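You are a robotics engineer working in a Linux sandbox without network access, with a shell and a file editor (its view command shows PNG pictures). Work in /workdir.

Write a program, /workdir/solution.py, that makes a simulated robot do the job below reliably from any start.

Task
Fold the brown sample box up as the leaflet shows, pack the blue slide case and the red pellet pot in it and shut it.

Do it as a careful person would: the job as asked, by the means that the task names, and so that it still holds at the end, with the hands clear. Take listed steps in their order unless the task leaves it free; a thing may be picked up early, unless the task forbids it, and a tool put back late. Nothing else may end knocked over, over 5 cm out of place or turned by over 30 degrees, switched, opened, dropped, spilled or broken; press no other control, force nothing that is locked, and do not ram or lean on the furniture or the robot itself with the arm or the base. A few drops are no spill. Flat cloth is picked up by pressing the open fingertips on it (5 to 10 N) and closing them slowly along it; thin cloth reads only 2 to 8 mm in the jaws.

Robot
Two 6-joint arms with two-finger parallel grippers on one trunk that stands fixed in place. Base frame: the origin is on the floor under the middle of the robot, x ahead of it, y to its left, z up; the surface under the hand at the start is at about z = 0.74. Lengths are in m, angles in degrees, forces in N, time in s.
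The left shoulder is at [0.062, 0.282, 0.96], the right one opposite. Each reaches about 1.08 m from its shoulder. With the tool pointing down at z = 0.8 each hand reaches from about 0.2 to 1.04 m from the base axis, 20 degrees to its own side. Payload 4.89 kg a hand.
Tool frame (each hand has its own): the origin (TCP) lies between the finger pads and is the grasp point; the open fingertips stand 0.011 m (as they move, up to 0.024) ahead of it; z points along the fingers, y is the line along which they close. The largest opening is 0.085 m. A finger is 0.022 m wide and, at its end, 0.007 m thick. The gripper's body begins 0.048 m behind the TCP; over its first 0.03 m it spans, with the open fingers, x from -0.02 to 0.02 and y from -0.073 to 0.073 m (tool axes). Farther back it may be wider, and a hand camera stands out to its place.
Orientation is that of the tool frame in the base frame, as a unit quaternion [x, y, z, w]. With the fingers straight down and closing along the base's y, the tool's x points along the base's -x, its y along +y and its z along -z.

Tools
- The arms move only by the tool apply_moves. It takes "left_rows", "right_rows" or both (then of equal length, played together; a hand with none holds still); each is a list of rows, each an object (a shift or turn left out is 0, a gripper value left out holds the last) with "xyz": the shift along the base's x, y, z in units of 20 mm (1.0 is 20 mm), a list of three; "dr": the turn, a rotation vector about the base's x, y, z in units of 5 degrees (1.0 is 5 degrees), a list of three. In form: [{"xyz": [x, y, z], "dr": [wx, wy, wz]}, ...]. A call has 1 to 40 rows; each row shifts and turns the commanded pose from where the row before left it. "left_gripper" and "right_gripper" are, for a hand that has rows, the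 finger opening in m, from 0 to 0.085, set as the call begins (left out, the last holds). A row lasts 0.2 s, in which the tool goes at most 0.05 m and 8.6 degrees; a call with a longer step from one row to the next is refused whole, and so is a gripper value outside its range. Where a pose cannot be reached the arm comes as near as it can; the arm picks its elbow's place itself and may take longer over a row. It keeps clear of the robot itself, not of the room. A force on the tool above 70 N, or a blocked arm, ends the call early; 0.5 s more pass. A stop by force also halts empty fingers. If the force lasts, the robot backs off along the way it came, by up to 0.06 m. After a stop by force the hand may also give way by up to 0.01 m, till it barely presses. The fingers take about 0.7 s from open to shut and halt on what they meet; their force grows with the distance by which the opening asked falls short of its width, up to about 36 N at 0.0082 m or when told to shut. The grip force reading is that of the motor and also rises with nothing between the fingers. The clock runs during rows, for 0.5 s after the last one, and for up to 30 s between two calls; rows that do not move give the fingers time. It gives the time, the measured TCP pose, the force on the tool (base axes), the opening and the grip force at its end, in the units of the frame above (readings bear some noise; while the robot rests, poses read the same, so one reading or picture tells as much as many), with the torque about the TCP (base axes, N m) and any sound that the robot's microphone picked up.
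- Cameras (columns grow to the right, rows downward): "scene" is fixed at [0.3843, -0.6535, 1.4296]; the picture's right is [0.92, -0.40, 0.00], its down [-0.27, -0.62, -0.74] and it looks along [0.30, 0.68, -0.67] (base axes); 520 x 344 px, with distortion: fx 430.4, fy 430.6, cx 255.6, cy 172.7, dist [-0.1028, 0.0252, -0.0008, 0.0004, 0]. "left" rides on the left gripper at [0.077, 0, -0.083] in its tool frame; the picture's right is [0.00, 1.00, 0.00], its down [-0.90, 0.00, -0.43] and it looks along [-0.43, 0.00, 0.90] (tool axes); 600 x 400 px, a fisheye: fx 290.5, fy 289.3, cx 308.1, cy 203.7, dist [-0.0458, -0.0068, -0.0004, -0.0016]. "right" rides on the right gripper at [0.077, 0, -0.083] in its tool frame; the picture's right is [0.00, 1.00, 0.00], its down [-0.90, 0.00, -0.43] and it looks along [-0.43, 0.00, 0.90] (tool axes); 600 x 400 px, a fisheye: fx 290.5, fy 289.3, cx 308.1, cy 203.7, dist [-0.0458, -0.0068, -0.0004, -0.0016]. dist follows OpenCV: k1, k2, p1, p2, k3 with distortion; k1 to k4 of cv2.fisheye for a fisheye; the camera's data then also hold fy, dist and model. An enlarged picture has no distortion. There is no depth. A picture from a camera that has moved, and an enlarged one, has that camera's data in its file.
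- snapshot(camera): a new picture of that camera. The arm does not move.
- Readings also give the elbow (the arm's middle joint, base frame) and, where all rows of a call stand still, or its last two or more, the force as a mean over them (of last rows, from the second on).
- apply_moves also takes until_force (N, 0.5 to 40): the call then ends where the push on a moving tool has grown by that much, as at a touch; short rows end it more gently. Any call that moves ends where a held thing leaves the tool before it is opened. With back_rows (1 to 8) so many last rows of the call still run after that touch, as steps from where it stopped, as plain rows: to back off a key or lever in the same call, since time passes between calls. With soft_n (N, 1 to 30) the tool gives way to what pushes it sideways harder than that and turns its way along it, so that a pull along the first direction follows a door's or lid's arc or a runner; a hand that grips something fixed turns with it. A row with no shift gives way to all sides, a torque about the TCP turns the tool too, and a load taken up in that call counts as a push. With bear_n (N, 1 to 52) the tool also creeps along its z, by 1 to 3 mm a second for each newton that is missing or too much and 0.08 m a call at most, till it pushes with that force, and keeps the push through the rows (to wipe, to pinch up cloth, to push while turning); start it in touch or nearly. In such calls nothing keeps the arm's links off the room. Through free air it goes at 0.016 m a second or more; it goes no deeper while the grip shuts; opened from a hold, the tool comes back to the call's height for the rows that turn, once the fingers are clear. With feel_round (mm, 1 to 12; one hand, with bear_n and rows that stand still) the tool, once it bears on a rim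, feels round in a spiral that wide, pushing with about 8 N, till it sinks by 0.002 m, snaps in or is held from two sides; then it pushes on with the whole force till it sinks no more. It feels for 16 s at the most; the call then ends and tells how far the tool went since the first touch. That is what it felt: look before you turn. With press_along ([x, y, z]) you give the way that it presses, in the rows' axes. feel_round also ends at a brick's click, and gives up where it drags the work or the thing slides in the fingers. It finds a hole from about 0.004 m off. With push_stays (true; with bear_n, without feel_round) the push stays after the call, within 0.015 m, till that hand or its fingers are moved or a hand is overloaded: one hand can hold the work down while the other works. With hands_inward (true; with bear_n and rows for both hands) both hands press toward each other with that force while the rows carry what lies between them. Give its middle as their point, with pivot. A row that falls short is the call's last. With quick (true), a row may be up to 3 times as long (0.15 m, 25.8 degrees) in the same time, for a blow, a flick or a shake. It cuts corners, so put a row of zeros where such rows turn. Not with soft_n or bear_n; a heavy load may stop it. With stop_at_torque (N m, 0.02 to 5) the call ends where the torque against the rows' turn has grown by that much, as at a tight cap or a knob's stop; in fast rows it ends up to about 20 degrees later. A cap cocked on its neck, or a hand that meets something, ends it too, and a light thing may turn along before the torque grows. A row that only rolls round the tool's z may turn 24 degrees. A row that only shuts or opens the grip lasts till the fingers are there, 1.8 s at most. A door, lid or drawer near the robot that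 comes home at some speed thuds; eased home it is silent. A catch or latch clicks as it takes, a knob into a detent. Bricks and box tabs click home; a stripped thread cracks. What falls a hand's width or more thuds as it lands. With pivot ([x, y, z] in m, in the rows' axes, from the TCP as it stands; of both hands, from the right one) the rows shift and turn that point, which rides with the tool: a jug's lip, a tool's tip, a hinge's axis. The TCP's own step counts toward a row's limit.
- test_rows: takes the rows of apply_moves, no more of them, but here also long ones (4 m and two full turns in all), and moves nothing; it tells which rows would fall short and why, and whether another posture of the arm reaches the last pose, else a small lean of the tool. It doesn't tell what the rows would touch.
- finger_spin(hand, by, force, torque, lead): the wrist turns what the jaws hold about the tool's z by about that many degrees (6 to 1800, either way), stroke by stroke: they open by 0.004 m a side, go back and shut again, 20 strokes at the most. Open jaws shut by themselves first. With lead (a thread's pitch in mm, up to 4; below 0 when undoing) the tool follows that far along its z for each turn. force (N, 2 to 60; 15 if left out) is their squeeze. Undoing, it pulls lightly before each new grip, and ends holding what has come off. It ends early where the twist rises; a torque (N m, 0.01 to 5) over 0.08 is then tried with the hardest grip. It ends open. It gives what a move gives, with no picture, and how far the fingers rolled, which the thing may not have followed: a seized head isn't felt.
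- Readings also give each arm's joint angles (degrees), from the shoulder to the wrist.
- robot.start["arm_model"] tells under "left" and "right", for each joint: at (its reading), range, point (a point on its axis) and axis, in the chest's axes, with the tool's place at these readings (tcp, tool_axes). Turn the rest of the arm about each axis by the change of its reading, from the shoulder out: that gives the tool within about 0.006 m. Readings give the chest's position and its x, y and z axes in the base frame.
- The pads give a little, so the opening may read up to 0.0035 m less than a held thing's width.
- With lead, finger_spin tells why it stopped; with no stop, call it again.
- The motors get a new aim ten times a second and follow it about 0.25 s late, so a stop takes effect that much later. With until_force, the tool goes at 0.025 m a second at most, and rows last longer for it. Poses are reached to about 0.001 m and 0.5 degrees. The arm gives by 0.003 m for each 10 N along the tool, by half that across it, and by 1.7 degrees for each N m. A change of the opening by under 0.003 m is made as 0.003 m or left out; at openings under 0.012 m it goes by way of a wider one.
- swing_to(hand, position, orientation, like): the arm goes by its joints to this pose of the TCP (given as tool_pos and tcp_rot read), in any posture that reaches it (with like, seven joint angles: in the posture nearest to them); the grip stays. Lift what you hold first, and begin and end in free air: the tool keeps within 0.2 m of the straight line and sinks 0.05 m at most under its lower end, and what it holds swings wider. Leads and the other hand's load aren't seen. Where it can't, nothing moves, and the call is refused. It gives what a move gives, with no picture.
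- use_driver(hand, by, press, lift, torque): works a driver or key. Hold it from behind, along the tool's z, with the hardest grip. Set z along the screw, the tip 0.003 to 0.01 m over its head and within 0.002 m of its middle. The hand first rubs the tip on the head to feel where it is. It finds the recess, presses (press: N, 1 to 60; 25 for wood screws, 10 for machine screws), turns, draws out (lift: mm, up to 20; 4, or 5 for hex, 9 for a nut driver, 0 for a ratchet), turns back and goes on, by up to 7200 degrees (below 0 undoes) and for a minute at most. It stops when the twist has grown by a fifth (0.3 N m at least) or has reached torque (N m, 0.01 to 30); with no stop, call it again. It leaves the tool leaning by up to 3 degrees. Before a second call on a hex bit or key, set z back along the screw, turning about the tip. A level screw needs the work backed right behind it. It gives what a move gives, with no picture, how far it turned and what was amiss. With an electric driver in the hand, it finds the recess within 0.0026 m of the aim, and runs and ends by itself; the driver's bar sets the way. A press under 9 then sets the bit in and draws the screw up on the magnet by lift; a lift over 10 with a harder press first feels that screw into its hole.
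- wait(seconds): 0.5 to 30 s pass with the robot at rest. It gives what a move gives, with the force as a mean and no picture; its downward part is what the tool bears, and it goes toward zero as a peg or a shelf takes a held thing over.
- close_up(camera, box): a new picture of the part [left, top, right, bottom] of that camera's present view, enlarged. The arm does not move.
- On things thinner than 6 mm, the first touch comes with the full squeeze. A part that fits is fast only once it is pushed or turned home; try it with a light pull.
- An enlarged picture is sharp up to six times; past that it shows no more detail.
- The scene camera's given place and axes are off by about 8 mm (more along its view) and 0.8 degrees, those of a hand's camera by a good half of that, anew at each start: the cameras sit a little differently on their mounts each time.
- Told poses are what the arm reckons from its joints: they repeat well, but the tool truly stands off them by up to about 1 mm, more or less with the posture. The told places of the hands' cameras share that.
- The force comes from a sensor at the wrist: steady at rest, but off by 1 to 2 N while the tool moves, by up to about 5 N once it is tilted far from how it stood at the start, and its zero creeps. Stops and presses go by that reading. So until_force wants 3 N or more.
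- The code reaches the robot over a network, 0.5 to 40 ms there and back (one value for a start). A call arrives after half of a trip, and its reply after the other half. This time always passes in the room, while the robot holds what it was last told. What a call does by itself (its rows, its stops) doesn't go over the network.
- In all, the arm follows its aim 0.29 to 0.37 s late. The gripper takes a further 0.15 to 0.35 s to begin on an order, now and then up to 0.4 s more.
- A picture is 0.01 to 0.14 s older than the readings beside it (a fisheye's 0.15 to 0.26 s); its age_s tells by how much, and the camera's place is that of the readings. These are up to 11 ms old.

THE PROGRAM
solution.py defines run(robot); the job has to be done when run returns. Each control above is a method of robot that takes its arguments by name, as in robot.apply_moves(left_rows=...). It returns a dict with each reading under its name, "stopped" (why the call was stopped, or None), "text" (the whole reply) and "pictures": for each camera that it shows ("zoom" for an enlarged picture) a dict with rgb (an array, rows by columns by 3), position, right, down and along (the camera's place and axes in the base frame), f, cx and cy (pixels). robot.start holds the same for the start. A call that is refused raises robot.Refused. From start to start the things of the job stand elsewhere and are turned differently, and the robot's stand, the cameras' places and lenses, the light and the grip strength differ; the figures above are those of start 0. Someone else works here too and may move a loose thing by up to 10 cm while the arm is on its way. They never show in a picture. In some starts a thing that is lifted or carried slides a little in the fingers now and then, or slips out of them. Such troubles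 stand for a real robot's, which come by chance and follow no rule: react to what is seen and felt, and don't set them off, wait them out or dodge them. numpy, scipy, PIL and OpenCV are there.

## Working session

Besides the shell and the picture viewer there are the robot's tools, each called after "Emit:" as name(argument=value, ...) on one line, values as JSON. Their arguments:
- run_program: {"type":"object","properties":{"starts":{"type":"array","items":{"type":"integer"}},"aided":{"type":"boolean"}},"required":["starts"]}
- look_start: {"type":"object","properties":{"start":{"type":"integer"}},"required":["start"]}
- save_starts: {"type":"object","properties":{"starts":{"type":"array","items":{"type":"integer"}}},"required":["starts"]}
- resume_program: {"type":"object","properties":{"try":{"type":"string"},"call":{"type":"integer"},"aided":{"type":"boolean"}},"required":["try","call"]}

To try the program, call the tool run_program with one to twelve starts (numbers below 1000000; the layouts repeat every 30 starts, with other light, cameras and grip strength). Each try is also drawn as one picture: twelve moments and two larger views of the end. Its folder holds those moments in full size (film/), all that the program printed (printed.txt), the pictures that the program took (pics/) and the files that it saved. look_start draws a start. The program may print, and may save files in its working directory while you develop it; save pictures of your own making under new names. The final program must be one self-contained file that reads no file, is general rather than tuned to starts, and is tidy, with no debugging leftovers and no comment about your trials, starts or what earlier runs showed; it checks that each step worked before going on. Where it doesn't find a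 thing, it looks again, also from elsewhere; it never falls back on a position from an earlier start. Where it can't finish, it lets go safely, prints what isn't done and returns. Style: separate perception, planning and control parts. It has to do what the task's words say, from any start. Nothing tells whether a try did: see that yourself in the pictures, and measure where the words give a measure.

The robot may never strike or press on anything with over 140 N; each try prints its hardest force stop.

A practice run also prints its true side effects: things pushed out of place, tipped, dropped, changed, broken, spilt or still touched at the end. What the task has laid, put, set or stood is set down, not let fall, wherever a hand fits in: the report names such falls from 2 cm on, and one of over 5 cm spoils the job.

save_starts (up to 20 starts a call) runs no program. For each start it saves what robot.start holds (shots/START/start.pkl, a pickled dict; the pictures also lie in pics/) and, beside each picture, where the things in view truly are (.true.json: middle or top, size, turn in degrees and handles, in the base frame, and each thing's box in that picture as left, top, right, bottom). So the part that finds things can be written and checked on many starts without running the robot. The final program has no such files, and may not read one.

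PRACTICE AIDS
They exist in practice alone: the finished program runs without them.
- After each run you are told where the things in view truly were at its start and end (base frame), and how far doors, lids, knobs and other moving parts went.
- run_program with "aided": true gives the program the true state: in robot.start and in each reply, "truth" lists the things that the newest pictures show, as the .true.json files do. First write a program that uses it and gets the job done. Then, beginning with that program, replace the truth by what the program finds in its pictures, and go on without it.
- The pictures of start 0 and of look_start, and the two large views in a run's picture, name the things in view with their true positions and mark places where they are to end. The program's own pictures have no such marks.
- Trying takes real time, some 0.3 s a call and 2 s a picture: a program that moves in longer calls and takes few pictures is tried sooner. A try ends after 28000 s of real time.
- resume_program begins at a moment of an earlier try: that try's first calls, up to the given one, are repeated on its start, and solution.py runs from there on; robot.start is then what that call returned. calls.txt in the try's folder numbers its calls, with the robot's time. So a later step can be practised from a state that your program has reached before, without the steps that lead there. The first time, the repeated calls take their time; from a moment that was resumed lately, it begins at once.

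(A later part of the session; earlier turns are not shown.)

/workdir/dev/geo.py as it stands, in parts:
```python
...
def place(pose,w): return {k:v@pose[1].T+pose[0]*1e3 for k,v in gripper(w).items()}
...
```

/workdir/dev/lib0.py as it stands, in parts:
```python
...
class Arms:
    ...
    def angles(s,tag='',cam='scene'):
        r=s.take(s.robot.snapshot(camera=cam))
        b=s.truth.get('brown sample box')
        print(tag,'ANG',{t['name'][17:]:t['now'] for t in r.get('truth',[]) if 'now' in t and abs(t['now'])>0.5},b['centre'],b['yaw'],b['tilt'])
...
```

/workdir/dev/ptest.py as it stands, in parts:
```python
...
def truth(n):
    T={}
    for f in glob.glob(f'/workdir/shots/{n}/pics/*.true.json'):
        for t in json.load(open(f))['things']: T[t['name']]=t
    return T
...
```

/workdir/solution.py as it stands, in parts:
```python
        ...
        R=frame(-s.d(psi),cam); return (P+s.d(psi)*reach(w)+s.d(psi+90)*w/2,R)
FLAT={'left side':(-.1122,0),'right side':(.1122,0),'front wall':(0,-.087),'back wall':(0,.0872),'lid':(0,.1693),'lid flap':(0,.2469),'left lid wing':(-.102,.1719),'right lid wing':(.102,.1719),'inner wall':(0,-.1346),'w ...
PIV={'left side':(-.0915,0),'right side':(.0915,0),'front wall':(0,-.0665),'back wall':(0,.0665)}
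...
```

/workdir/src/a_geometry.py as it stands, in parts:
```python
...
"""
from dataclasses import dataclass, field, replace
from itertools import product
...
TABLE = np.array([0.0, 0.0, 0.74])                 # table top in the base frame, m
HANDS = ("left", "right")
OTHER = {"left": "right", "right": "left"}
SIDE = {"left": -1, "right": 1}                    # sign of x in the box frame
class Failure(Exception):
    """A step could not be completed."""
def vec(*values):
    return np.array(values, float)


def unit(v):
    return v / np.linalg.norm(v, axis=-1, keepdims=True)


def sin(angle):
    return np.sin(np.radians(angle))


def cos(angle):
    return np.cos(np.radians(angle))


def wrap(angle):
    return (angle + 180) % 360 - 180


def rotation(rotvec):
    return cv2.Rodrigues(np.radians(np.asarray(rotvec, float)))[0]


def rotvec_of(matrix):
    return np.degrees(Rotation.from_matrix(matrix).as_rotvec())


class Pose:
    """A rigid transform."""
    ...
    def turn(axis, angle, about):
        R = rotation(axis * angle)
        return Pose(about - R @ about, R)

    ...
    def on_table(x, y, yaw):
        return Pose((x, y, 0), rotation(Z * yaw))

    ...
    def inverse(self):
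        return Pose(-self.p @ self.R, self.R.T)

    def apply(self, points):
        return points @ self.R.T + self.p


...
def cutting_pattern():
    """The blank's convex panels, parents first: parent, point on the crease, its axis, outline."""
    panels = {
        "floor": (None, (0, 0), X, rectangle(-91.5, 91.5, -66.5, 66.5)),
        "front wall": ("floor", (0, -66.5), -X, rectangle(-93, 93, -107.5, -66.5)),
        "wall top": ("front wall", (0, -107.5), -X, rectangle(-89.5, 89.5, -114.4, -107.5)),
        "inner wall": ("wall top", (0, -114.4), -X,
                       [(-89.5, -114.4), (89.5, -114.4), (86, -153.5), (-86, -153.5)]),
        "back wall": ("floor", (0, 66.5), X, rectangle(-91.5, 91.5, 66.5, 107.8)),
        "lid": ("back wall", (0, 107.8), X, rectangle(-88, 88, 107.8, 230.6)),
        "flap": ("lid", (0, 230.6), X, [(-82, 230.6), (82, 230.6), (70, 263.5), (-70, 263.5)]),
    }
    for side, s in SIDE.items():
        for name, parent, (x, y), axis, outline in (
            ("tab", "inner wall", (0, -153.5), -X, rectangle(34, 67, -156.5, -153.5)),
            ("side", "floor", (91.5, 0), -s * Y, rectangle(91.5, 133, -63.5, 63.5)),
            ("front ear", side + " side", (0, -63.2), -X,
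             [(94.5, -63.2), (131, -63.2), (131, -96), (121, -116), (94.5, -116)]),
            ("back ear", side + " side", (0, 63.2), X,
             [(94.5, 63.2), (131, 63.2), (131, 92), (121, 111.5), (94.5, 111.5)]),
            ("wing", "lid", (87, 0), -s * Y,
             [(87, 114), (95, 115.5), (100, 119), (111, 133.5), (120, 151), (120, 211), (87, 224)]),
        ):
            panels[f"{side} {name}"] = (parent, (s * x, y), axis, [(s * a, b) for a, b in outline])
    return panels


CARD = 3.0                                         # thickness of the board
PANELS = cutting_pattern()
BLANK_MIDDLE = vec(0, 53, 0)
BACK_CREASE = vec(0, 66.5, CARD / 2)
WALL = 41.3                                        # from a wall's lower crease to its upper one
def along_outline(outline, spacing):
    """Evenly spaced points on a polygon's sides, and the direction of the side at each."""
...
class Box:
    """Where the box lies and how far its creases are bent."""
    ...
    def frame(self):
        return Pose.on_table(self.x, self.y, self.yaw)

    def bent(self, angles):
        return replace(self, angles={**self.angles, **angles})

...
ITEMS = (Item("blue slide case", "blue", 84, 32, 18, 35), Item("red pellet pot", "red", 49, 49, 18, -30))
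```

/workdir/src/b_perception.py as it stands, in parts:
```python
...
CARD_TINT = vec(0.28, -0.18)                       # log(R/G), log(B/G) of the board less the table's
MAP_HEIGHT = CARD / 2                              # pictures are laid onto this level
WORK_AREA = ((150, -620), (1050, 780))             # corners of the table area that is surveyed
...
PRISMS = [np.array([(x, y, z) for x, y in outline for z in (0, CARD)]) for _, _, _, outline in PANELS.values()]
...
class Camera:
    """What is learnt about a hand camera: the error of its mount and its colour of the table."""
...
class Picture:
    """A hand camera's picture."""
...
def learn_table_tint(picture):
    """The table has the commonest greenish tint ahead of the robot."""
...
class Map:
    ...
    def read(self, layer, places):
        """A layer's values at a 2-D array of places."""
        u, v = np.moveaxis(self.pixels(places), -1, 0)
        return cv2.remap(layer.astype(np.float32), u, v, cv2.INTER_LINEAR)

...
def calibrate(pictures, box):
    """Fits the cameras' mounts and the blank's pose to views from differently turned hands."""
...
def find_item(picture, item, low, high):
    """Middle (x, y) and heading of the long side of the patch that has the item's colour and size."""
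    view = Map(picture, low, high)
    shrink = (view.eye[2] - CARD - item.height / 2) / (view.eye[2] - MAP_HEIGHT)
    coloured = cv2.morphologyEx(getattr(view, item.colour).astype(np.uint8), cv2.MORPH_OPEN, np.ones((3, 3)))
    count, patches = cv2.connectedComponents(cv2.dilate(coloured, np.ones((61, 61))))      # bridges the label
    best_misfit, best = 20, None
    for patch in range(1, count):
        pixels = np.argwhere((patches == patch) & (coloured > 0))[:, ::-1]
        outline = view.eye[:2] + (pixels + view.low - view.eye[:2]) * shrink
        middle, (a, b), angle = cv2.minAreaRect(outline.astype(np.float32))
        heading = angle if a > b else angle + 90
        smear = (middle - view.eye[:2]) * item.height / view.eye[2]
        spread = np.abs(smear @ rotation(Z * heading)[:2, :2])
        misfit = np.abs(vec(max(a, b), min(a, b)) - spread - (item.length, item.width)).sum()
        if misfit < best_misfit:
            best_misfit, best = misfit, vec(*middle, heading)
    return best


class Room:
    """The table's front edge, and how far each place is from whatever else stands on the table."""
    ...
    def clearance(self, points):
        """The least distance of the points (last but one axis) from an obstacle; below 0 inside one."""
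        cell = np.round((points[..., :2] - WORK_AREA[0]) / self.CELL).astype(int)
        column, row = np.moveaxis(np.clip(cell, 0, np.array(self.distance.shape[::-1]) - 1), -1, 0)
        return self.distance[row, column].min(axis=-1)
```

View /workdir/tmp/a.png

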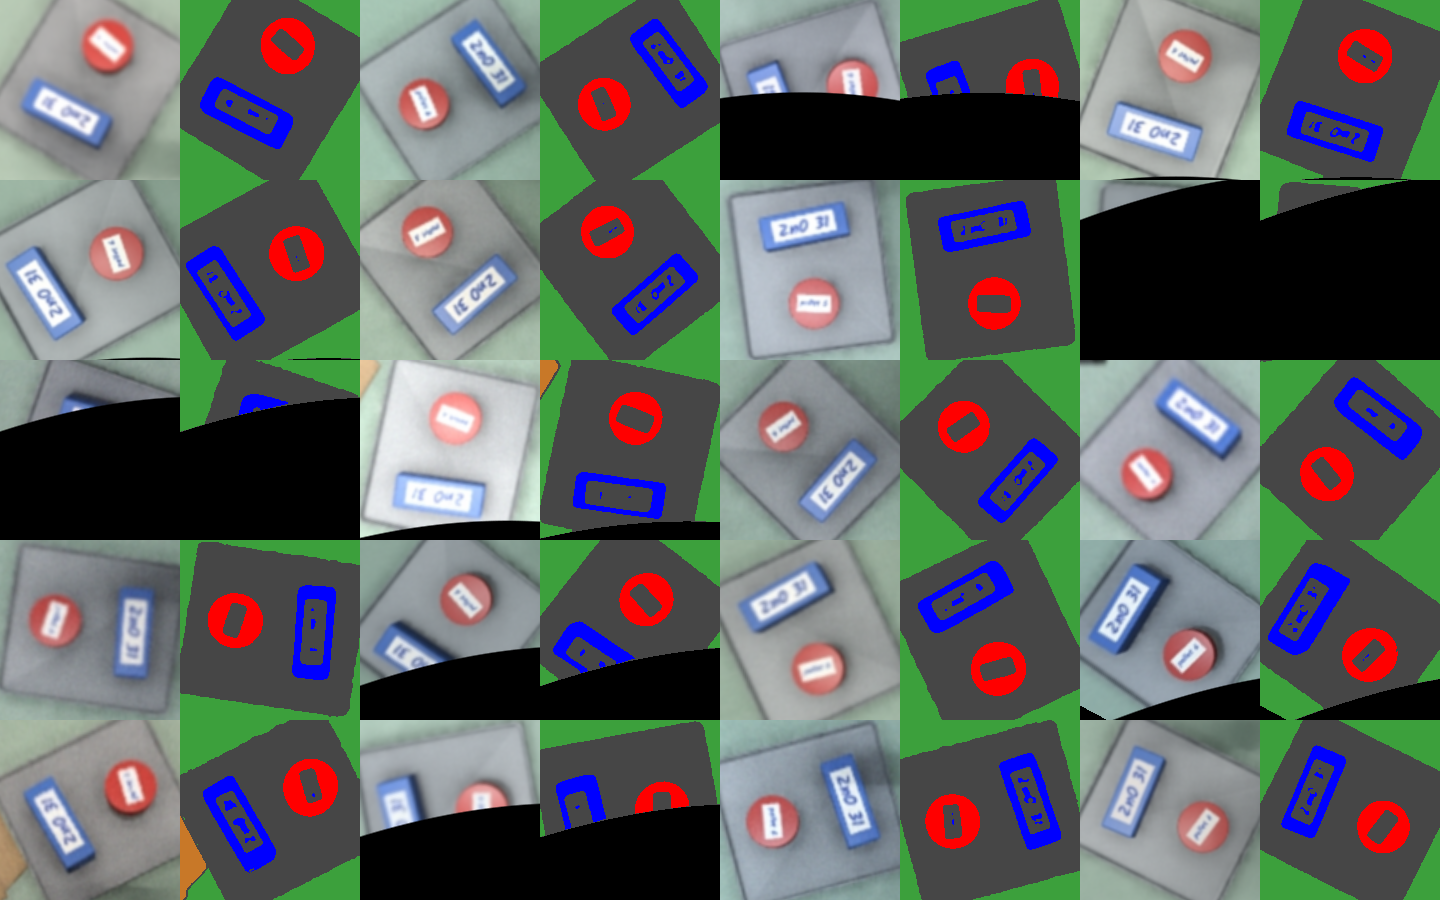

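```bash
cd /workdir; sed -i 's/np.ones((61, 61))))      # bridges the label/np.ones((15, 15))))/' src/b_perception.py
sed -i 's/^from dataclasses import/import re\nfrom dataclasses import/' src/a_geometry.py
cat > src/c_planning.py <<'E'
# ======================================================================================
# Planning: tool poses
# ======================================================================================

OPEN = 85.0                                        # widest opening of the fingers
TRAVEL_HEIGHT = 150.0                              # of the fingertips, between two places of work


def reach(width):
    """How far the fingertips stand ahead of the TCP at this opening."""
    return 23.7 - 57.15 * (1 - np.sqrt(1 - (width / 114.3 - 0.106) ** 2))


def fingertips(point, along, camera, width=0):
    """The tool pose with the fingertips' middle at the point and the camera on the given side."""
    x = unit(camera - along * (camera @ along))
    return Pose(point - along * reach(width), np.column_stack([x, np.cross(along, x), along]))


def leaning(toward, angle):
    """Direction of fingers whose hand leans over toward a side."""
    return -(Z * cos(angle) + toward * sin(angle))


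def rising(angle):
    """The box's y axis, raised about its x axis."""
    return vec(0, cos(angle), sin(angle))


def camera_side(heading):
    """Heading 0 has the camera toward the robot; the wrist turns almost half round either way."""
    return rotation(Z * heading) @ -X


def heading_and_lean(R):
    axis = np.cross(-Z, R[:, 2])
    lean = unit(axis + 1e-12) * np.degrees(np.arctan2(np.linalg.norm(axis), -R[2, 2]))
    x, y, _ = rotation(-lean) @ R[:, 0]
    return np.degrees(np.arctan2(-y, -x)), lean


def flight(start, goal, height):
    """Up, across and down (table frame), without turning the wrist through the end of its range."""
    (heading0, lean0), (heading1, lean1) = heading_and_lean(start.R), heading_and_lean(goal.R)
    high0, high1 = (vec(*pose.p[:2], max(pose.p[2], height + reach(0))) for pose in (start, goal))
    across = []
    for t in np.linspace(0, 1, 5):
        upright = fingertips(Z, -Z, camera_side(heading0 + t * (heading1 - heading0))).R
        across.append(Pose(high0 + t * (high1 - high0), rotation(lean0 + t * (lean1 - lean0)) @ upright))
    return across + [goal]


def views_of(middle, heading=90, height=210, apart=110):
    """Both hands over a place, each on its own side, with their cameras turned outward."""
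    return {hand: fingertips(vec(middle[0], middle[1] - s * apart, height), -Z, camera_side(s * heading), OPEN)
            for hand, s in SIDE.items()}


SURVEY_VIEWS = views_of((430, 0), heading=0, height=350, apart=220)


@dataclass(frozen=True)
class Hinge:
    """A crease of a panel that lies flat, worked by the inner face of the outer finger."""
    point: np.ndarray
    outward: np.ndarray
    length: float
    camera: np.ndarray

    def direction(self, angle):
        return self.outward * cos(angle) + Z * sin(angle)

    def at(self, radius, angle, offset=0):
        return self.point + radius * self.direction(angle) + offset * self.direction(angle + 90)

    def pad(self, point, slant, width):
        """The outer fingertip at the point; slant 90 is upright, less leans outward."""
        return fingertips(point + self.direction(slant + 90) * width / 2, -self.direction(slant), self.camera, width)

    def push(self, angle, width):
        """The outer finger behind the panel, bending it to the angle."""
        slant = np.interp(angle, (60, 77, 130, 180), (65, 82, 82, 102))
        edge = self.at(self.length, angle, -CARD / 2)
        return self.pad(edge - 10 * self.direction(max(angle, slant)), slant, width)


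@dataclass(frozen=True)
class Fold:
    """How a flat panel is creased. Card springs back, so it is bent well past its resting angle."""
    hand: str
    hinge: Hinge
    held_at: np.ndarray
    held_from: np.ndarray
    hold_force: float
    edge_force: float
    overbend: float
    rests_at: float


def plan_folds():
    folds = {"flap": Fold("left", Hinge(vec(-15, 230.6, CARD / 2), Y, 33, -X), vec(15, 128, CARD), X, 45, 19, 158, 75)}
    for hand, s in SIDE.items():
        folds[hand + " side"] = Fold(hand, Hinge(vec(s * 91.5, 0, CARD / 2), s * X, 41.5, -Y),
                                     vec(-s * 50, 0, CARD), -s * X, 30, 12, 140, 68)
        folds[hand + " wing"] = Fold(hand, Hinge(vec(s * 87, 180, CARD / 2), s * X, 33, -Y),
                                     vec(-s * 45, 170, CARD), -s * X, 35, 14, 176, 83)
    return folds


FOLDS = plan_folds()
EAR_OVERBEND, EAR_REST, BACK_WALL_REST = 140, 81, 35
TRAY_ANGLES = {"left side": 89, "right side": 89, "left front ear": 90, "right front ear": 90,
               "front wall": 89, "wall top": 83, "inner wall": 97}


def holding_down(fold, above):
    """Shut fingers over the held place, leaning away from the working hand."""
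    return fingertips(fold.held_at + Z * (above + 4.6), leaning(fold.held_from, 25), fold.held_from)


def ear_push(hand, end, side_angle, angle):
    """Upright shut fingers behind the front (end -1) or back (end 1) ear of the hand's side wall."""
    side = FOLDS[hand + " side"].hinge
    slope = side_angle + np.interp(angle, (60, 120, 180), (8, 0, -5))
    along, inward = end * Y, side.direction(slope + 90)
    x, y, _ = (side.at(20, slope) + along * (63.2 + 33 * cos(angle) + 9.5 * sin(angle))
               + inward * (33 * sin(angle) - 9.5 * cos(angle)))
    return fingertips(vec(x, y, 12), -Z, side.outward)


FRONT = Hinge(vec(20, -66.5, CARD / 2), -Y, 87, X)
FRONT_RAISING = [FRONT.pad(FRONT.at(radius, angle), 65, 50) for radius, angle in
                 ((84, 8), (80, 18), (76, 30), (72, 45), (68, 60), (68, 75), (70, 90))]
FRONT_ROLLING = [FRONT.pad(vec(35, -60, 44) + 32 * rising(angle), slant, 50) for angle, slant in
                 ((90, 70), (70, 78), (50, 86), (32, 94), (16, 100))]


def straddle(outer, inner):
    """The left hand's pose and opening with its fingertips (y, z) on both sides of the front wall."""
    a, b = vec(-45, *outer), vec(-45, *inner)
    width = np.linalg.norm(b - a)
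    return fingertips((a + b) / 2, np.cross((b - a) / width, X), -X, width), width


FRONT_TUCKING = [straddle(*tips) for tips in (
    ((-72, 27), (-31, 50)), ((-70, 24), (-30, 43)), ((-69, 22), (-31, 33)), ((-68, 21), (-34, 24)),
    ((-68, 18), (-42, 18)), ((-68, 16), (-50, 16)), ((-68, 16), (-58, 16)))]


def side_grip(hand, y, z, lean=0):
    """A grip on the hand's side wall, leaning toward the front."""
    return fingertips(vec(SIDE[hand] * 91.5, y, z), leaning(-Y, lean), -Y)


def lid_push(wall, slope, radius):
    """Shut fingers on the lid's outer face, with the back wall and the lid at these slopes."""
    lean = np.interp(slope, (47, 68, 90, 112, 122, 142, 148), (45, 42, 38, 30, 25, 25, 20))
    normal = rising(slope - 90)
    point = BACK_CREASE + WALL * rising(wall) + radius * rising(slope) + normal * CARD / 2
    return touching(point, normal, lean)


def touching(point, normal, lean):
    """Shut fingers, leaning toward the lid's side, that just touch a face."""
    up, across = rising(90 - lean), rising(-lean)
    proud = max(half * abs(normal @ across) - back * (normal @ up) for half, back in ((6.5, 0), (13, 6.7)))
    return fingertips(point + normal * proud, -up, -X)


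def flap_push(y, z):
    """Shut fingers that come from the front, with their upper edge at (y, z)."""
    return fingertips(vec(0, y - 3.25, z - 5.6), leaning(-Y, 60), -X)


def item_grip(x, y, heading, height):
    """Upright fingers that close across an item whose long side has this heading."""
    return fingertips(vec(x, y, height), -Z, camera_side(wrap(2 * heading) / 2), 40)


# ======================================================================================
# Planning: where the box is worked on and how it gets there
# ======================================================================================

@dataclass(frozen=True)
class Stage:
    """Where both arms work best on a stage, and half the outline that box and hands need there."""
    best: tuple
    half_outline: tuple

    @property
    def outline(self):
        mirrored = [(-x, y) for x, y in reversed(self.half_outline)]
        return along_outline([*self.half_outline, *mirrored], 20)[0]


TRAY_STAGE = Stage((500, 150, -72), ((110, -160), (170, -40), (170, 40), (122, 215), (72, 266)))
LID_STAGE = Stage((480, 150, -72), ((100, -70), (100, 90), (165, 150), (165, 210), (70, 315)))
PACKING_STAGE = Stage((520, 100, 0), ((110, -90), (110, 265)))
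FLOOR_CORNERS = np.array([(x, y, 0) for x, y in PANELS["floor"][3]])
BLANK_OUTLINE = along_outline(cv2.convexHull(np.vstack(PRISMS)[:, :2].astype(np.float32))[:, 0], 20)[0]
DRAG_POINTS = np.array([(s * x, y, CARD) for s in (-1, 1) for x, y in ((103, 190), (112, -88), (112, 88))]
                       + [(0, 245, CARD), (0, -130, CARD)])


def placed(poses, points):
    """The points of the box frame for each of many poses (x, y, yaw)."""
    x, y, yaw = (poses[..., k, None] for k in range(3))
    return np.stack([x + points[:, 0] * cos(yaw) - points[:, 1] * sin(yaw),
                     y + points[:, 0] * sin(yaw) + points[:, 1] * cos(yaw)], axis=-1)


def awkwardness(room, poses, outline, margin):
    """By how much the outline comes too near to other things, or the floor to the table's edge."""
    overhang = room.edge + 15 - placed(poses, FLOOR_CORNERS)[..., 0].min(axis=-1)
    return np.maximum(0, margin - room.clearance(placed(poses, outline))) + np.maximum(0, overhang)


def choose_spot(room, stage):
    offsets = np.array(list(product(range(-120, 121, 10), range(-100, 161, 10), range(-24, 25, 6))))
    cost = ((offsets / (60, 70, 15)) ** 2).sum(axis=1)
    cost += awkwardness(room, stage.best + offsets, stage.outline, 25) / 2
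    return vec(*(stage.best + offsets[cost.argmin()]))


def choose_route(room, box, spot, outline):
    """Poses (x, y, yaw) from the box to the spot, swerving as far as the surroundings require."""
    start = vec(box.x, box.y, spot[2] + wrap(box.yaw - spot[2]))
    t = np.linspace(0, 1, 21)[:, None]
    pivot = (outline.min(axis=0) + outline.max(axis=0))[None] / 2
    ends = placed(np.array([start, spot]), pivot)[:, 0]
    yaws = start[2] + (spot[2] - start[2]) * t
    places = ends[0] + (ends[1] - ends[0]) * t - placed(np.c_[0 * t, 0 * t, yaws], pivot)[:, 0]
    swerves = np.array(list(product(range(-120, 121, 20), range(-120, 121, 20), (0,))))
    routes = np.c_[places, yaws] + swerves[:, None] * np.sin(np.pi * t)
    cost = awkwardness(room, routes, outline, 20).mean(axis=1) + np.linalg.norm(swerves, axis=1) / 40
    return routes[cost.argmin()]


def choose_stroke(room, route):
    """The next stretch of a route for the flat blank, and the point on which each hand presses."""
    stroke = route[np.abs(route[:, 2] - route[0, 2]) <= 50]
    tracks = placed(stroke, DRAG_POINTS)
    astray = np.maximum(0, room.edge + 20 - tracks[..., 0]) + np.maximum(0, tracks[..., 0] - 700)
    penalty = 5 * astray.max(axis=0)

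    def merit(pair):
        apart = tracks[:, pair[0]] - tracks[:, pair[1]]
        return min(apart[:, 1].min(), 220) + np.linalg.norm(apart[0]) - penalty[list(pair)].sum()
    best = max(product(range(len(DRAG_POINTS)), repeat=2), key=merit)
    return stroke, dict(zip(HANDS, DRAG_POINTS[list(best)]))


E
cat > src/d_control.py <<'E'
# ======================================================================================
# Control: the two hands
# ======================================================================================

class Hands:
    """Moves both hands along poses given in a working frame."""

    def __init__(self, robot):
        self.robot, self.reading = robot, dict(robot.start)
        self.frame = Pose()
        self.commanded = {hand: self.measured(hand) for hand in HANDS}
        self.sounds = ""

    def measured(self, hand):
        position = (np.array(self.reading[hand + "_tool_pos"]) - TABLE) * 1000
        return Pose(position, Rotation.from_quat(self.reading[hand + "_tcp_rot"]).as_matrix())

    def aim(self, hand):
        return self.frame.inverse() @ self.commanded[hand]

    def force(self, hand):
        return np.array(self.reading[hand + "_wrist_force"]) @ self.frame.R

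    def width(self, hand):
        return self.reading[hand + "_gripper_width"] * 1000

    def wait(self, seconds):
        self.reading.update(self.robot.wait(seconds=seconds))

    def split_into_rows(self, waypoints, step):
        rows, last = [], self.commanded
        for goal in waypoints:
            legs = {h: (goal[h].p - last[h].p, rotvec_of(goal[h].R @ last[h].R.T)) for h in HANDS}
            length = max(max(np.linalg.norm(shift) / step, np.linalg.norm(turn) / 8) for shift, turn in legs.values())
            rows += [{h: Pose(last[h].p + t * shift, rotation(t * turn) @ last[h].R) for h, (shift, turn) in legs.items()}
                     for t in np.linspace(0, 1, 2 + int(length))[1:]]
            last = goal
        return rows

    def play(self, rows, widths, options):
        """One call of the robot. Returns why it was stopped, or None."""
        arguments = {hand + "_gripper": float(np.clip(width, 0, OPEN)) / 1000 for hand, width in widths.items()}
        for hand in HANDS:
            poses = [self.commanded[hand]] + [row[hand] for row in rows]
            arguments[hand + "_rows"] = [{"xyz": ((b.p - a.p) / 20).tolist(), "dr": (rotvec_of(b.R @ a.R.T) / 5).tolist()}
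                                         for a, b in zip(poses, poses[1:])]
        reply = self.robot.apply_moves(**arguments, **options)
        self.reading.update(reply)
        self.sounds += str(reply.get("heard") or "")
        self.commanded = {h: self.measured(h) if reply["stopped"] else rows[-1][h] for h in HANDS}
        return reply["stopped"]

    def move(self, paths, step=40, widths=None, **options):
        """Follows the paths together, by at most step a row. Returns whether a touch ended the move."""
        paths = {hand: [self.frame @ pose for pose in path] for hand, path in paths.items()}
        waypoints = [{**self.commanded, **{hand: path[min(i, len(path) - 1)] for hand, path in paths.items()}}
                     for i in range(max(map(len, paths.values())))]
        rows = self.split_into_rows(waypoints, step)
        while rows:
            batch, rows = rows[:40], rows[40:]
            stopped = self.play(batch, widths or {}, options)
            if stopped and "left the tool" in stopped:         # also said when a bent finger straightens
                row = re.search(r"row (\d+)", stopped)
                rows = self.split_into_rows((batch[int(row[1]) if row else 0:] + rows) or batch[-1:], step)
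            elif stopped and "until_force" in options:
                return True
            elif stopped:
                raise Failure(stopped)
        return False

    def one(self, hand, path, step=40, width=None, **options):
        return self.move({hand: path}, step, None if width is None else {hand: width}, **options)

    def grip(self, hand, width, rows=5):
        self.one(hand, [self.aim(hand)] * rows, width=width)

    def glide(self, paths, widths=None):
        """A move through free air, after which the hands are known to be where they were sent."""
        self.move({hand: path + path[-1:] for hand, path in paths.items()}, widths=widths)
        for hand in paths:
            miss = np.linalg.norm(self.measured(hand).p - self.commanded[hand].p)
            self.commanded[hand] = self.measured(hand)
            if miss > 15:
                raise Failure(f"the {hand} hand fell {miss:.0f} mm short")

    def travel(self, goals, widths=None, height=TRAVEL_HEIGHT):
        to_frame = self.frame.inverse()
        self.glide({hand: [to_frame @ pose for pose in flight(self.commanded[hand], self.frame @ goal, height)]
                    for hand, goal in goals.items()}, widths)

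    def withdraw(self, hands, distance=90):
        """Draws the hands back along their fingers."""
        self.glide({hand: [self.aim(hand) @ Pose(-Z * distance)] for hand in hands})

    def let_go(self):
        """Opens what is gripped a little and draws the low hands out of the work."""
        self.commanded = {hand: self.measured(hand) for hand in HANDS}
        for hand in HANDS:
            if 1.5 < self.width(hand) < OPEN - 15:
                self.grip(hand, self.width(hand) + 15)
        low = [hand for hand in HANDS if self.commanded[hand].p[2] < TRAVEL_HEIGHT]
        if low:
            self.withdraw(low)


# ======================================================================================
# Control: skills. Each works in the box frame and leaves the hands in free air.
# ======================================================================================

STIFF_ALONG, STIFF_ACROSS = 3.0, 4.5               # of an arm, N per mm, along and across the tool


def drag_blank(hands, stroke, points):
    """Slides the flat blank along the stroke under two fingertips."""
    frames = [Pose.on_table(*pose) for pose in stroke]
    middle_yaw = stroke[:, 2].mean()

    def pressing(hand, frame, above):
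        camera = frame.R @ camera_side(-middle_yaw)
        return fingertips(frame.apply(points[hand] + Z * above), -Z, camera)

    hands.frame = Pose()
    hands.travel({hand: pressing(hand, frames[0], 6) for hand in HANDS}, dict.fromkeys(HANDS, 0))
    hands.move({hand: [pressing(hand, frames[0], -4)] for hand in HANDS}, step=4)
    hands.move({hand: [pressing(hand, frame, -4) for frame in frames] for hand in HANDS}, step=12)
    hands.withdraw(HANDS, 40)


def hold_down(hands, fold):
    """Presses the blank onto the table with the other hand, which hovers over the place."""
    holder = OTHER[fold.hand]
    unloaded = hands.force(holder)
    hands.one(holder, [holding_down(fold, -fold.hold_force / STIFF_ALONG)], step=4)
    load = hands.force(holder) - unloaded
    if load[2] < fold.hold_force / 3:
        raise Failure("the holding hand met nothing")
    hands.one(holder, [hands.aim(holder) + vec(*load[:2], 0) / STIFF_ACROSS])


def edge_pad(hinge, radius, angle, offset):
    """Wide open, the fingers stand against their stop and do not give way to a push from inside."""
    return hinge.pad(hinge.at(radius, angle, offset), 86, OPEN)


def lift_edge(hands, hand, hinge, force):
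    """Lifts a flat panel's edge off the table by the friction of the outer pad."""
    unloaded = hands.force(hand)
    for depth in np.arange(-2.0, -7, -1):
        hands.one(hand, [edge_pad(hinge, hinge.length + 8, 0, depth)], step=5)
        if (hands.force(hand) - unloaded)[2] > 1.5:
            break
    squeeze, push = 0, 0
    for _ in range(6):
        squeeze += (force - push) / STIFF_ACROSS
        hands.one(hand, [edge_pad(hinge, hinge.length - min(squeeze, 10), 0, depth)], step=4)
        push = (hands.force(hand) - unloaded) @ hinge.outward
        if push > force - 1.5:
            break
    else:
        if push < force / 2:
            raise Failure("the panel's edge gave no hold")
    radius = hinge.length - min(squeeze, 10)
    hands.one(hand, [edge_pad(hinge, radius, angle, (depth - CARD / 2) / 2) for angle in range(5, 46, 5)], step=4)
    lifted = (hands.force(hand) - unloaded) @ hinge.outward > 2
    hands.one(hand, [edge_pad(hinge, hinge.length + 16, 30, -2)], step=10)
    if not lifted:
        raise Failure("the panel's edge slipped off the pad")


def crease_panel(hands, fold, angle_now, effort):
    """Folds a side, a wing or the flap. The effort scales the forces and the overbending."""
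    hand, hinge, width = fold.hand, fold.hinge, 50
    fold = replace(fold, hold_force=fold.hold_force * effort)
    hands.travel({hand: edge_pad(hinge, hinge.length + 8, 0, 4), OTHER[hand]: holding_down(fold, 8)},
                 {hand: OPEN, OTHER[hand]: 0})
    hold_down(hands, fold)
    if angle_now < 15:
        lift_edge(hands, hand, hinge, fold.edge_force * effort)
    hands.one(hand, [hinge.pad(hinge.at(hinge.length + 12, 0, 2), 65, width)] * 3, step=10, width=width)
    under = hinge.pad(hinge.at(hinge.length, 0, 1), 65, width)
    hands.one(hand, [under] + [hinge.push(angle, width) for angle in np.linspace(25, fold.overbend, 14)], step=8)
    hands.one(hand, [hinge.push(angle, width) for angle in fold.overbend * np.linspace(0.92, 0.38, 7)], step=12)
    clear = hands.aim(hand) + hinge.outward * 5
    hands.glide({hand: [clear, clear + Z * 50]})
    hands.withdraw([OTHER[hand]], 60)


def crease_ears(hands, hand, ends, side_angle):
    """Swings ears of one raised side wall inward."""
    fold = FOLDS[hand + " side"]
    for end in ends:
        beside = ear_push(hand, end, side_angle, 0) + fold.hinge.outward * 22
        if end == ends[0]:
            hands.travel({hand: beside, OTHER[hand]: holding_down(fold, 8)}, dict.fromkeys(HANDS, 0))
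            hold_down(hands, fold)
        else:
            hands.travel({hand: beside}, height=70)
        hands.one(hand, [ear_push(hand, end, side_angle, a) for a in np.linspace(0, EAR_OVERBEND, 14)], step=8)
        hands.one(hand, [ear_push(hand, end, side_angle, a) for a in EAR_OVERBEND * np.linspace(0.88, 0.4, 5)], step=15)
        hands.withdraw([hand], 60)
    hands.withdraw([OTHER[hand]], 60)


def take_side(hands, hand, grip, outward=0.0):
    """Grips a side wall from above. If the wall leans outward, the fingers draw it upright."""
    astride = grip + X * SIDE[hand] * outward
    hands.glide({hand: [astride @ Pose(-Z * 70), astride]}, {hand: 45})
    hands.one(hand, [grip] * 3, width=18)
    hands.grip(hand, 0)
    if not 1.5 < hands.width(hand) < 6:
        raise Failure("the side wall is not in the fingers")


def release(hands, hand):
    hands.grip(hand, 38)
    hands.withdraw([hand])


def fold_front(hands):
    """Raises the front wall, rolls its inner half over the ears and pinches it until the tabs click."""
    grip = side_grip("left", 10, 8)
    hands.travel({"left": grip + Z * 70, "right": FRONT.pad(FRONT.at(FRONT.length + 15, 0, 30), 65, 50)},
                 {"left": 45, "right": 50})
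    take_side(hands, "left", grip, 5.5)
    hands.one("left", [Pose.turn(X, -4, BACK_CREASE) @ grip])
    hands.one("right", [FRONT.pad(FRONT.at(FRONT.length + gap, 0, 2), 65, 50) for gap in (15, -2)], step=10)
    hands.one("left", [grip + Z * -5], step=6)
    hands.one("right", FRONT_RAISING, step=8)
    hands.one("right", FRONT_ROLLING, step=8)
    hands.one("left", [grip])
    release(hands, "left")

    astride, width = FRONT_TUCKING[0]
    hands.glide({"left": [astride + Z * 50, astride + Z * 8]}, {"left": width})
    hands.one("left", [astride], step=5)
    hands.glide({"right": [hands.aim("right") + shift for shift in (Z * 10, vec(50, 0, 30))]})
    take_side(hands, "right", side_grip("right", 0, 12), 5.5)
    hands.sounds = ""
    for pose, width in FRONT_TUCKING[1:-1]:
        hands.one("left", [pose] * 2, step=5, width=width)
    for _ in range(4):
        hands.one("left", [FRONT_TUCKING[-1][0]] * 5, step=5, width=0)
        if hands.sounds.count("click") >= 2:
            break
        hands.grip("left", 19, rows=3)
    hands.move({hand: [hands.aim(hand)] * 5 for hand in HANDS}, widths=dict.fromkeys(HANDS, 38))
    hands.withdraw(HANDS)
    if "click" not in hands.sounds:
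        raise Failure("the tabs did not click")


CARRYING_GRIP = side_grip("left", 15, 18, 30)


def tipped(angle):
    """The carrying grip with the tray tipped back about the back crease."""
    return Pose.turn(X, -angle, BACK_CREASE) @ CARRYING_GRIP


def take_tray(hands, tip):
    """Grips the tray, which is tipped back by this angle, and brings it level."""
    hands.travel({"left": tipped(tip) @ Pose(-Z * 70)}, {"left": 45})
    take_side(hands, "left", tipped(tip))
    hands.one("left", [tipped(angle) for angle in np.linspace(tip, 0, 5)], step=15)


def move_tray(hands, route, tip):
    take_tray(hands, tip)
    hands.frame = Pose()
    hands.one("left", [Pose.on_table(*pose) @ (CARRYING_GRIP + Z * 3) for pose in route], step=20)
    hands.frame = Pose.on_table(*route[-1])
    hands.one("left", [CARRYING_GRIP], step=4)
    release(hands, "left")


def crease_back_wall(hands, tip):
    """Tips the tray up square to its back wall, which the table holds, and leaves it half raised."""
    take_tray(hands, tip)
    hands.one("left", [tipped(angle) + Z * -1 for angle in np.linspace(0, 91, 14)])
    hands.one("left", [tipped(angle) for angle in np.linspace(84, BACK_WALL_REST, 8)])
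    release(hands, "left")


def pick_item(hands, item, x, y, heading):
    """The right hand grips an item that lies at the given place of the table frame."""
    hands.frame = Pose()
    hands.travel({"right": item_grip(x, y, heading, 40)}, {"right": item.width + 24}, height=60)
    if hands.one("right", [item_grip(x, y, heading, 7.5)], step=5, until_force=6):
        raise Failure(f"the fingers met something on the way to the {item.name}")
    hands.grip("right", item.width - 5, rows=6)
    if hands.width("right") < item.width - 4:
        raise Failure(f"the {item.name} is not in the fingers")


def put_item(hands, item, goal):
    """Carries the held item over the walls and sets it down at the goal (x, y, heading)."""
    hands.travel({"right": item_grip(*goal, 20)}, height=70)
    if hands.width("right") < item.width - 4:
        raise Failure(f"the {item.name} slipped out of the fingers")
    hands.one("right", [item_grip(*goal, 4)], step=2, until_force=3)
    hands.grip("right", item.width + 14)
    hands.withdraw(["right"])


def shut_lid(hands, wall, lid):
    """The left hand swings the lid over; the right steadies the box and tucks the flap in."""
    backstop = touching(vec(0, -66, 44.5), Z, -45)
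    low = max(wall - 5, 20)
    hands.travel({"left": lid_push(low, low + lid, 150), "right": backstop + Z * 5}, dict.fromkeys(HANDS, 0), 190)
    hands.one("right", [backstop + Z * -5], step=4)
    walls = np.linspace(low, 90, 5)
    slopes = walls + np.maximum(lid, np.interp(walls, (30, 45, 60, 75, 90), (0, 2, 8, 15, 24)))
    hands.one("left", [lid_push(w, s, r) for w, s, r in zip(walls, slopes, (108, 108, 108, 105, 100))], step=20)
    hands.one("left", [lid_push(90, slope, 95) for slope in np.linspace(slopes[-1] + 5, 153, 5)], step=15)
    hands.one("right", [backstop + Z * 2, flap_push(-85, 63)], step=10)
    hands.one("left", [lid_push(90, slope, 95) for slope in (157, 161)], step=10)
    hands.one("right", [flap_push(-70, 62), flap_push(-53, 61)], step=5)
    hands.one("left", [lid_push(90, slope, 95) for slope in (165, 169)], step=5)
    hands.one("right", [flap_push(-70, 62), flap_push(-110, 80)], step=15)
    hands.one("left", [lid_push(90, slope, 95) for slope in (173, 177, 180, 182)], step=4, until_force=20)
    hands.withdraw(HANDS, 60)


E
cat > src/e_job.py <<'E'
# ======================================================================================
# The job
# ======================================================================================

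class Job:
    """Takes the leaflet's steps in order, and looks after each whether it has worked."""

    def __init__(self, robot):
        self.robot, self.hands = robot, Hands(robot)
        self.cameras = {hand: Camera() for hand in HANDS}
        self.box = self.room = None
        self.pictures = []

    def steps(self):
        return [("find the blank", self.find_blank),
                ("slide the blank to where both hands reach it", self.position_blank),
                ("fold the sides up", lambda: self.fold_panels("left side", "right side")),
                ("fold the ears in", self.fold_ears),
                ("fold the front wall up and over", self.fold_front),
                ("fold the back wall up", self.fold_back_wall),
                ("fold the lid's wings and flap", lambda: self.fold_panels("left wing", "right wing", "flap")),
                ("turn the box for packing", lambda: self.position_tray(PACKING_STAGE)),
                *((f"pack the {item.name}", lambda item=item: self.pack(item)) for item in ITEMS),
                ("shut the lid", self.shut)]

    def run(self, first=0):
        steps = self.steps()
        for number, (_, step) in list(enumerate(steps))[first:]:
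            try:
                step()
            except (Failure, self.robot.Refused) as trouble:
                print(f"Gave up: {trouble}. Not done:", "; ".join(name for name, _ in steps[number:]))
                self.make_safe()
                return
        print("The box is folded, packed and shut.")

    def make_safe(self):
        try:
            self.hands.let_go()
        except (Failure, self.robot.Refused) as trouble:
            print(f"The hands could not be drawn back: {trouble}")

    def insist(self, is_done, attempt, check, trouble, tries=4):
        """Repeats an attempt, each followed by a check with the cameras, until the aim is met."""
        for number in range(tries):
            if is_done():
                return
            try:
                if self.box is not None:
                    self.hands.frame = self.box.frame
                attempt(number)
            except Failure as failure:
                print(f"Trying again: {failure}")
                self.hands.let_go()
            check()
        if not is_done():
            raise Failure(trouble)

    # Looking

    def snapshot(self, hand):
        picture = Picture(self.cameras[hand], self.robot.snapshot(camera=hand)["pictures"][hand])
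        if picture.camera.table_tint is None:
            learn_table_tint(picture)
        return picture

    def pictures_from(self, views):
        self.hands.frame = Pose()
        self.hands.travel(views, dict.fromkeys(views, OPEN), height=190)
        return [self.snapshot(hand) for hand in views]

    def look(self, expected=None, creases=(), focus=0):
        """Measures the box's pose and the named creases, from over the place y = focus of the box."""
        expected = self.box.bent(expected or {})
        middle = expected.frame.apply(Y * focus)
        for views in (views_of(middle), views_of(middle - X * 40, 45, 300, 150), SURVEY_VIEWS):
            self.pictures = self.pictures_from(views)
            box = locate_box(self.pictures, expected, creases)
            if box is not None:
                self.box = box
                return
        raise Failure("the box cannot be made out")

    def angle(self, name):
        return self.box.angles.get(name, 0)

    def find_blank(self):
        for shift in (0, 80, -80):
            survey = self.pictures_from({hand: pose + Y * shift for hand, pose in SURVEY_VIEWS.items()})
            box = find_blank(survey)
            if box is None:
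                continue
            middle = box.frame.apply(BLANK_MIDDLE)
            close = self.pictures_from(views_of(middle + X * 20, -40, 170, 130)) + self.pictures_from(views_of(middle))
            self.box = calibrate(survey + close, box)
            if self.box is not None:
                self.room = Room(survey + close, self.box)
                return
        raise Failure("the blank cannot be made out")

    # Moving the box

    def is_at(self, spot):
        return np.hypot(self.box.x - spot[0], self.box.y - spot[1]) < 15 and abs(wrap(self.box.yaw - spot[2])) < 5

    def position_blank(self):
        spot = choose_spot(self.room, TRAY_STAGE)

        def attempt(_):
            stroke, points = choose_stroke(self.room, choose_route(self.room, self.box, spot, BLANK_OUTLINE))
            drag_blank(self.hands, stroke, points)
            self.box = Box(*stroke[-1])
        self.insist(lambda: self.is_at(spot), attempt, lambda: self.look(focus=BLANK_MIDDLE[1]),
                    "the blank does not follow the hands", tries=9)

    def tip(self):
        return self.angle("back wall") if self.box.lid_down else 0

    def position_tray(self, stage):
        spot = choose_spot(self.room, stage)

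        def attempt(_):
            route = choose_route(self.room, self.box, spot, PACKING_STAGE.outline)
            move_tray(self.hands, route, self.tip())
            self.box = Box(*spot, self.box.angles)
        self.insist(lambda: self.is_at(spot) and not self.box.lid_down, attempt, lambda: self.look(focus=60),
                    "the box cannot be moved")

    # Folding

    def fold_panels(self, *names):
        for name in names:
            fold = FOLDS[name]
            self.insist(lambda: self.angle(name) > fold.rests_at - 20,
                        lambda number: crease_panel(self.hands, fold, self.angle(name), 1 + 0.15 * number),
                        lambda: self.look({name: fold.rests_at}, [name], min(fold.hinge.point[1], 150)),
                        f"the {name} does not stay up")

    def fold_ears(self):
        for hand in ("right", "left"):
            ears = {-1: hand + " front ear", 1: hand + " back ear"}

            def open_ends():
                return [end for end, name in ears.items() if self.angle(name) < EAR_REST - 25]
            self.insist(lambda: not open_ends(),
                        lambda _: crease_ears(self.hands, hand, open_ends(), self.angle(hand + " side")),
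                        lambda: self.look(dict.fromkeys(ears.values(), EAR_REST), list(ears.values())),
                        f"the {hand} ears do not stay in")

    def fold_front(self):
        self.insist(lambda: self.angle("front wall") > 78, lambda _: fold_front(self.hands),
                    lambda: self.look(TRAY_ANGLES, ["front wall"]), "the front wall does not lock")

    def fold_back_wall(self):
        self.position_tray(LID_STAGE)

        def attempt(_):
            crease_back_wall(self.hands, self.tip())
            self.box = replace(self.box, lid_down=True)
        self.insist(lambda: self.angle("back wall") > 20, attempt,
                    lambda: self.look({"back wall": BACK_WALL_REST}, ["back wall"], 80), "the back wall does not stay up")

    # Packing and shutting

    def find_item(self, item):
        """Looks for the item from afar, then from straight above it."""
        for views in (SURVEY_VIEWS, views_of((560, -120), 0, 300, 170), views_of((560, -120), 90, 300, 200)):
            for picture in reversed(self.pictures_from(views)):
                found = find_item(picture, item, (self.room.edge, -560), (850, 460))
                if found is not None:
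                    found = self.look_at_item(item, found)
                if found is not None:
                    return found
        raise Failure(f"the {item.name} cannot be found")

    def look_at_item(self, item, place):
        picture, = self.pictures_from({"right": fingertips(vec(place[0] + 50, place[1], 130), -Z, -X, OPEN)})
        return find_item(picture, item, place[:2] - 160, place[:2] + 160)

    def is_packed(self, item, found):
        x, y, _ = self.box.frame.inverse().apply(vec(*found[:2], 0))
        return abs(x) < 78 and abs(y) < 48

    def pack(self, item):
        found = self.find_item(item)

        def attempt(_):
            oblong = item.length > item.width
            pick_item(self.hands, item, *found[:2], found[2] if oblong else 0)
            put_item(self.hands, item, (*self.box.frame.apply(X * item.berth)[:2], self.box.yaw + 90 * oblong))

        def check():
            nonlocal found
            self.look(focus=60)
            found = self.look_at_item(item, self.box.frame.p)
            if found is None:
                found = self.find_item(item)
        self.insist(lambda: self.is_packed(item, found), attempt, check, f"the {item.name} does not get into the box")

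    def shut(self):
        self.look(creases=["back wall"], focus=60)
        self.insist(lambda: self.angle("back wall") + self.angle("lid") > 174,
                    lambda _: shut_lid(self.hands, self.angle("back wall"), self.angle("lid")),
                    lambda: self.look({"back wall": 90, "lid": 90, "flap": 90}, ["back wall", "lid"]),
                    "the lid does not stay shut")


def run(robot):
    Job(robot).run()
E
cat > dev/harness.py <<'E'

# ---------------- development harness ----------------
import pickle, base64, time
np.set_printoptions(precision=1, suppress=True, linewidth=200)
SHORT={'left side':'LS','right side':'RS','front wall':'FW','back wall':'BW','lid':'LID','flap':'FLAP','left wing':'LW','right wing':'RW','inner wall':'IW','wall top':'WT','left back ear':'LBE','right back ear':'RBE','left front ear':'LFE','right front ear':'RFE'}
class Spy:
    def __init__(s, robot):
        s.r=robot; s.start=robot.start; s.Refused=robot.Refused; s.n=BASE_CALL; s.truth={}; s.job=None; s.pics=[]; s.t0=time.time()
    def __getattr__(s, name):
        def call(**k):
            r=getattr(s.r,name)(**k); s.n+=1
            if r.get('pictures'):
                for t in r.get('truth') or []: s.truth[t['name'].replace('brown sample box ','').replace('lid ','')]=t
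            if r.get('stopped'): print('  [%d] stopped: %s'%(s.n,r['stopped'][:150]))
            if r.get('heard'): print('  [%d] heard %s'%(s.n,r['heard']))
            if name=='apply_moves':
                extra=[l for l in r['text'].split('\n') if not re.match(r'(left|right)[_ ](tool_pos|tcp_rot|wrist_force|ft_torque|gripper|joint|elbow)|time_s|chest|heard|stopped',l)]
                if extra: print('  [%d] NOTE %s'%(s.n,' | '.join(extra)[:260]))
            return r
        return call
def angles_text(T): return ' '.join('%s %.0f'%(v,T[k]['now']) for k,v in SHORT.items() if k in T and abs(T[k].get('now',0))>1.5)
def true_pose(T):
    piv={'left side':(-91.5,0),'right side':(91.5,0),'front wall':(0,-66.5),'back wall':(0,66.5)}
    b=T.get('brown sample box')
    if b is None: return None
    if b['tilt']>5:
        if 'back wall' not in T: return None
        return vec(*(np.array(T['back wall']['pivot'][:2])*1e3-rotation(Z*b['yaw'])[:2,:2]@vec(0,66.5)),b['yaw'])
    a=np.array([(0,0)]+[v for k,v in piv.items() if k in T])@[1,1j]; w=np.array([b['centre'][:2]]+[T[k]['pivot'][:2] for k in piv if k in T])@[1e3,1e3j]
    r=((w-w.mean())*np.conj(a-a.mean())).sum()+1e-9; r/=abs(r); c=w.mean()-r*a.mean()
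    return vec(c.real,c.imag,np.degrees(np.angle(r)) if len(a)>2 else b['yaw'])
def report(job,tag):
    s=job.robot; b=job.box; tp=true_pose(s.truth); e=''
    if tp is not None and b is not None: e='err %s tilt %s'%(vec(*((vec(b.x,b.y)-tp[:2])@b.frame.R[:2,:2]),wrap(b.yaw-tp[2])),s.truth['brown sample box']['tilt'])
    if b is not None: print('[%d] %s %s%s %s | %s | true %s'%(s.n,tag,vec(b.x,b.y,b.yaw),' down' if b.lid_down else '',e,' '.join('%s %.0f'%(SHORT[k],b.angles[k]) for k in job.last if k in b.angles),angles_text(s.truth)))
Job.last=()
_locate=locate_box
def locate_box(pictures,expected,*a,**k):
    r=_locate(pictures,expected,*a,**k)
    if SAVE or r is None:
        s=SPY[0]; pickle.dump(dict(pics=[({k:v for k,v in p.data.items()},p.camera.mount,p.camera.table_tint) for p in pictures],expected=(expected.x,expected.y,expected.yaw,expected.angles,expected.lid_down),args=a,truth=dict(s.truth)),open('look_%03d.pkl'%s.n,'wb'))
    if r is None: print('  [%d] box not located; true %s %s'%(SPY[0].n,true_pose(SPY[0].truth),angles_text(SPY[0].truth)))
    return r
_look=Job.look
def look(self,expected=None,creases=(),*a,**k):
    self.robot.truth={}; self.last=creases; r=_look(self,expected,creases,*a,**k); report(self,'look'); return r
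Job.look=look
_item=find_item
def find_item(picture,item,*a):
    r=_item(picture,item,*a); t=SPY[0].truth.get(item.name)
    print('  [%d] %s %s'%(SPY[0].n,item.name,r),*([] if t is None else ['true',np.array(t['centre'])*1e3-(0,0,740),t['yaw'],t.get('tilt')])); return r
_move=Hands.move
def move(self,paths,*a,**k):
    r=_move(self,paths,*a,**k)
    if VERBOSE:
        o=[]
        for h in HANDS:
            P=self.frame.inverse()@self.measured(h); e=P.p-self.aim(h).p
            if P.p[2]<160: o.append('%s %s e%s F%s w%.1f'%(h[0],P.p+P.R[:,2]*reach(self.width(h)),e,self.force(h),self.width(h)))
        if o: print('    [%d]'%self.robot.n,*o)
    return r
Hands.move=move
_steps=Job.steps
def steps(self):
    def wrapped(i,name,f):
        def g():
            b=self.box; s=self.robot
            pickle.dump(dict(step=i,call=s.n,box=b and (b.x,b.y,b.yaw,b.angles,b.lid_down),cams={h:(c.mount,c.table_tint) for h,c in self.cameras.items()},room=self.room and {k:(v.astype(np.int16) if isinstance(v,np.ndarray) else v) for k,v in self.room.__dict__.items()}),open('state_%d.pkl'%i,'wb'))
            print('== %d %s (call %d, %.0f s real)'%(i,name,s.n,time.time()-s.t0)); f()
            if i==0: report(self,'found'); print('  edge',self.room.edge,'mounts',*[c.mount for c in self.cameras.values()],'spots',*[choose_spot(self.room,st) for st in (TRAY_STAGE,LID_STAGE,PACKING_STAGE)])
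            if i>=LAST: raise StopIteration
        return g
    return [(n,wrapped(i,n,f)) for i,(n,f) in enumerate(_steps(self))]
Job.steps=steps
SPY=[None]
def run(robot):
    import zlib
    s=SPY[0]=Spy(robot)
    if 'left_tool_pos' not in s.start: s.start=s.wait(seconds=0.5)
    job=Job(s); first=0
    if STATE:
        d=pickle.loads(zlib.decompress(base64.b64decode(STATE))); first=d['step']; job.box=Box(*d['box'])
        for h,(m,t) in d['cams'].items(): job.cameras[h].mount,job.cameras[h].table_tint=m,t
        job.room=Room.__new__(Room); job.room.__dict__.update(d['room'])
    try: job.run(first)
    except StopIteration: pass
    if LAST>20:
        s.wait(seconds=5); s.truth={}; s.snapshot(camera='left'); s.snapshot(camera='right'); print('END',angles_text(s.truth))
E
cat > dev/build.py <<'E'
"""build.py [final] [v] [save] [last=N] [resume=RUN:STEP]"""
import sys,glob,pickle,zlib,base64
a=dict((x.split('=')+[1])[:2] for x in sys.argv[1:])
src=''.join(open(f).read() for f in sorted(glob.glob('/workdir/src/*.py')))
if 'final' not in a:
    state=''; call=0
    if 'resume' in a:
        r,k=a['resume'].split(':'); d=glob.glob(f'/workdir/runs/{r}*')[0]; raw=open(glob.glob(f'{d}/**/state_{k}.pkl',recursive=True)[0],'rb').read()
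        call=pickle.loads(raw)['call']; state=base64.b64encode(zlib.compress(raw,9)).decode(); print(d.split('/')[-1],'call',call)
    src+='\nVERBOSE=%s; SAVE=%s; LAST=%s; BASE_CALL=%d; STATE=%r\n'%('v' in a,'save' in a,a.get('last',99),call,state)+open('/workdir/dev/harness.py').read()
open('/workdir/solution.py','w').write(src); compile(src,'s','exec'); print(len(src.split('\n')),'lines')
E
python3 dev/build.py v save; head -20 runs/033_start8/calls.txt
```

```text
1377 lines
1 0.0 s snapshot
2 0.0 s snapshot
3 0.1 s snapshot
4 3.1 s apply_moves
5 4.3 s apply_moves
6 7.3 s apply_moves
7 7.3 s snapshot
8 8.3 s apply_moves
9 9.6 s apply_moves
10 10.8 s apply_moves
11 16.2 s apply_moves
12 16.2 s snapshot
13 17.2 s apply_moves
14 18.4 s apply_moves
15 19.8 s apply_moves
16 22.9 s apply_moves
17 22.9 s snapshot
18 23.9 s apply_moves
```

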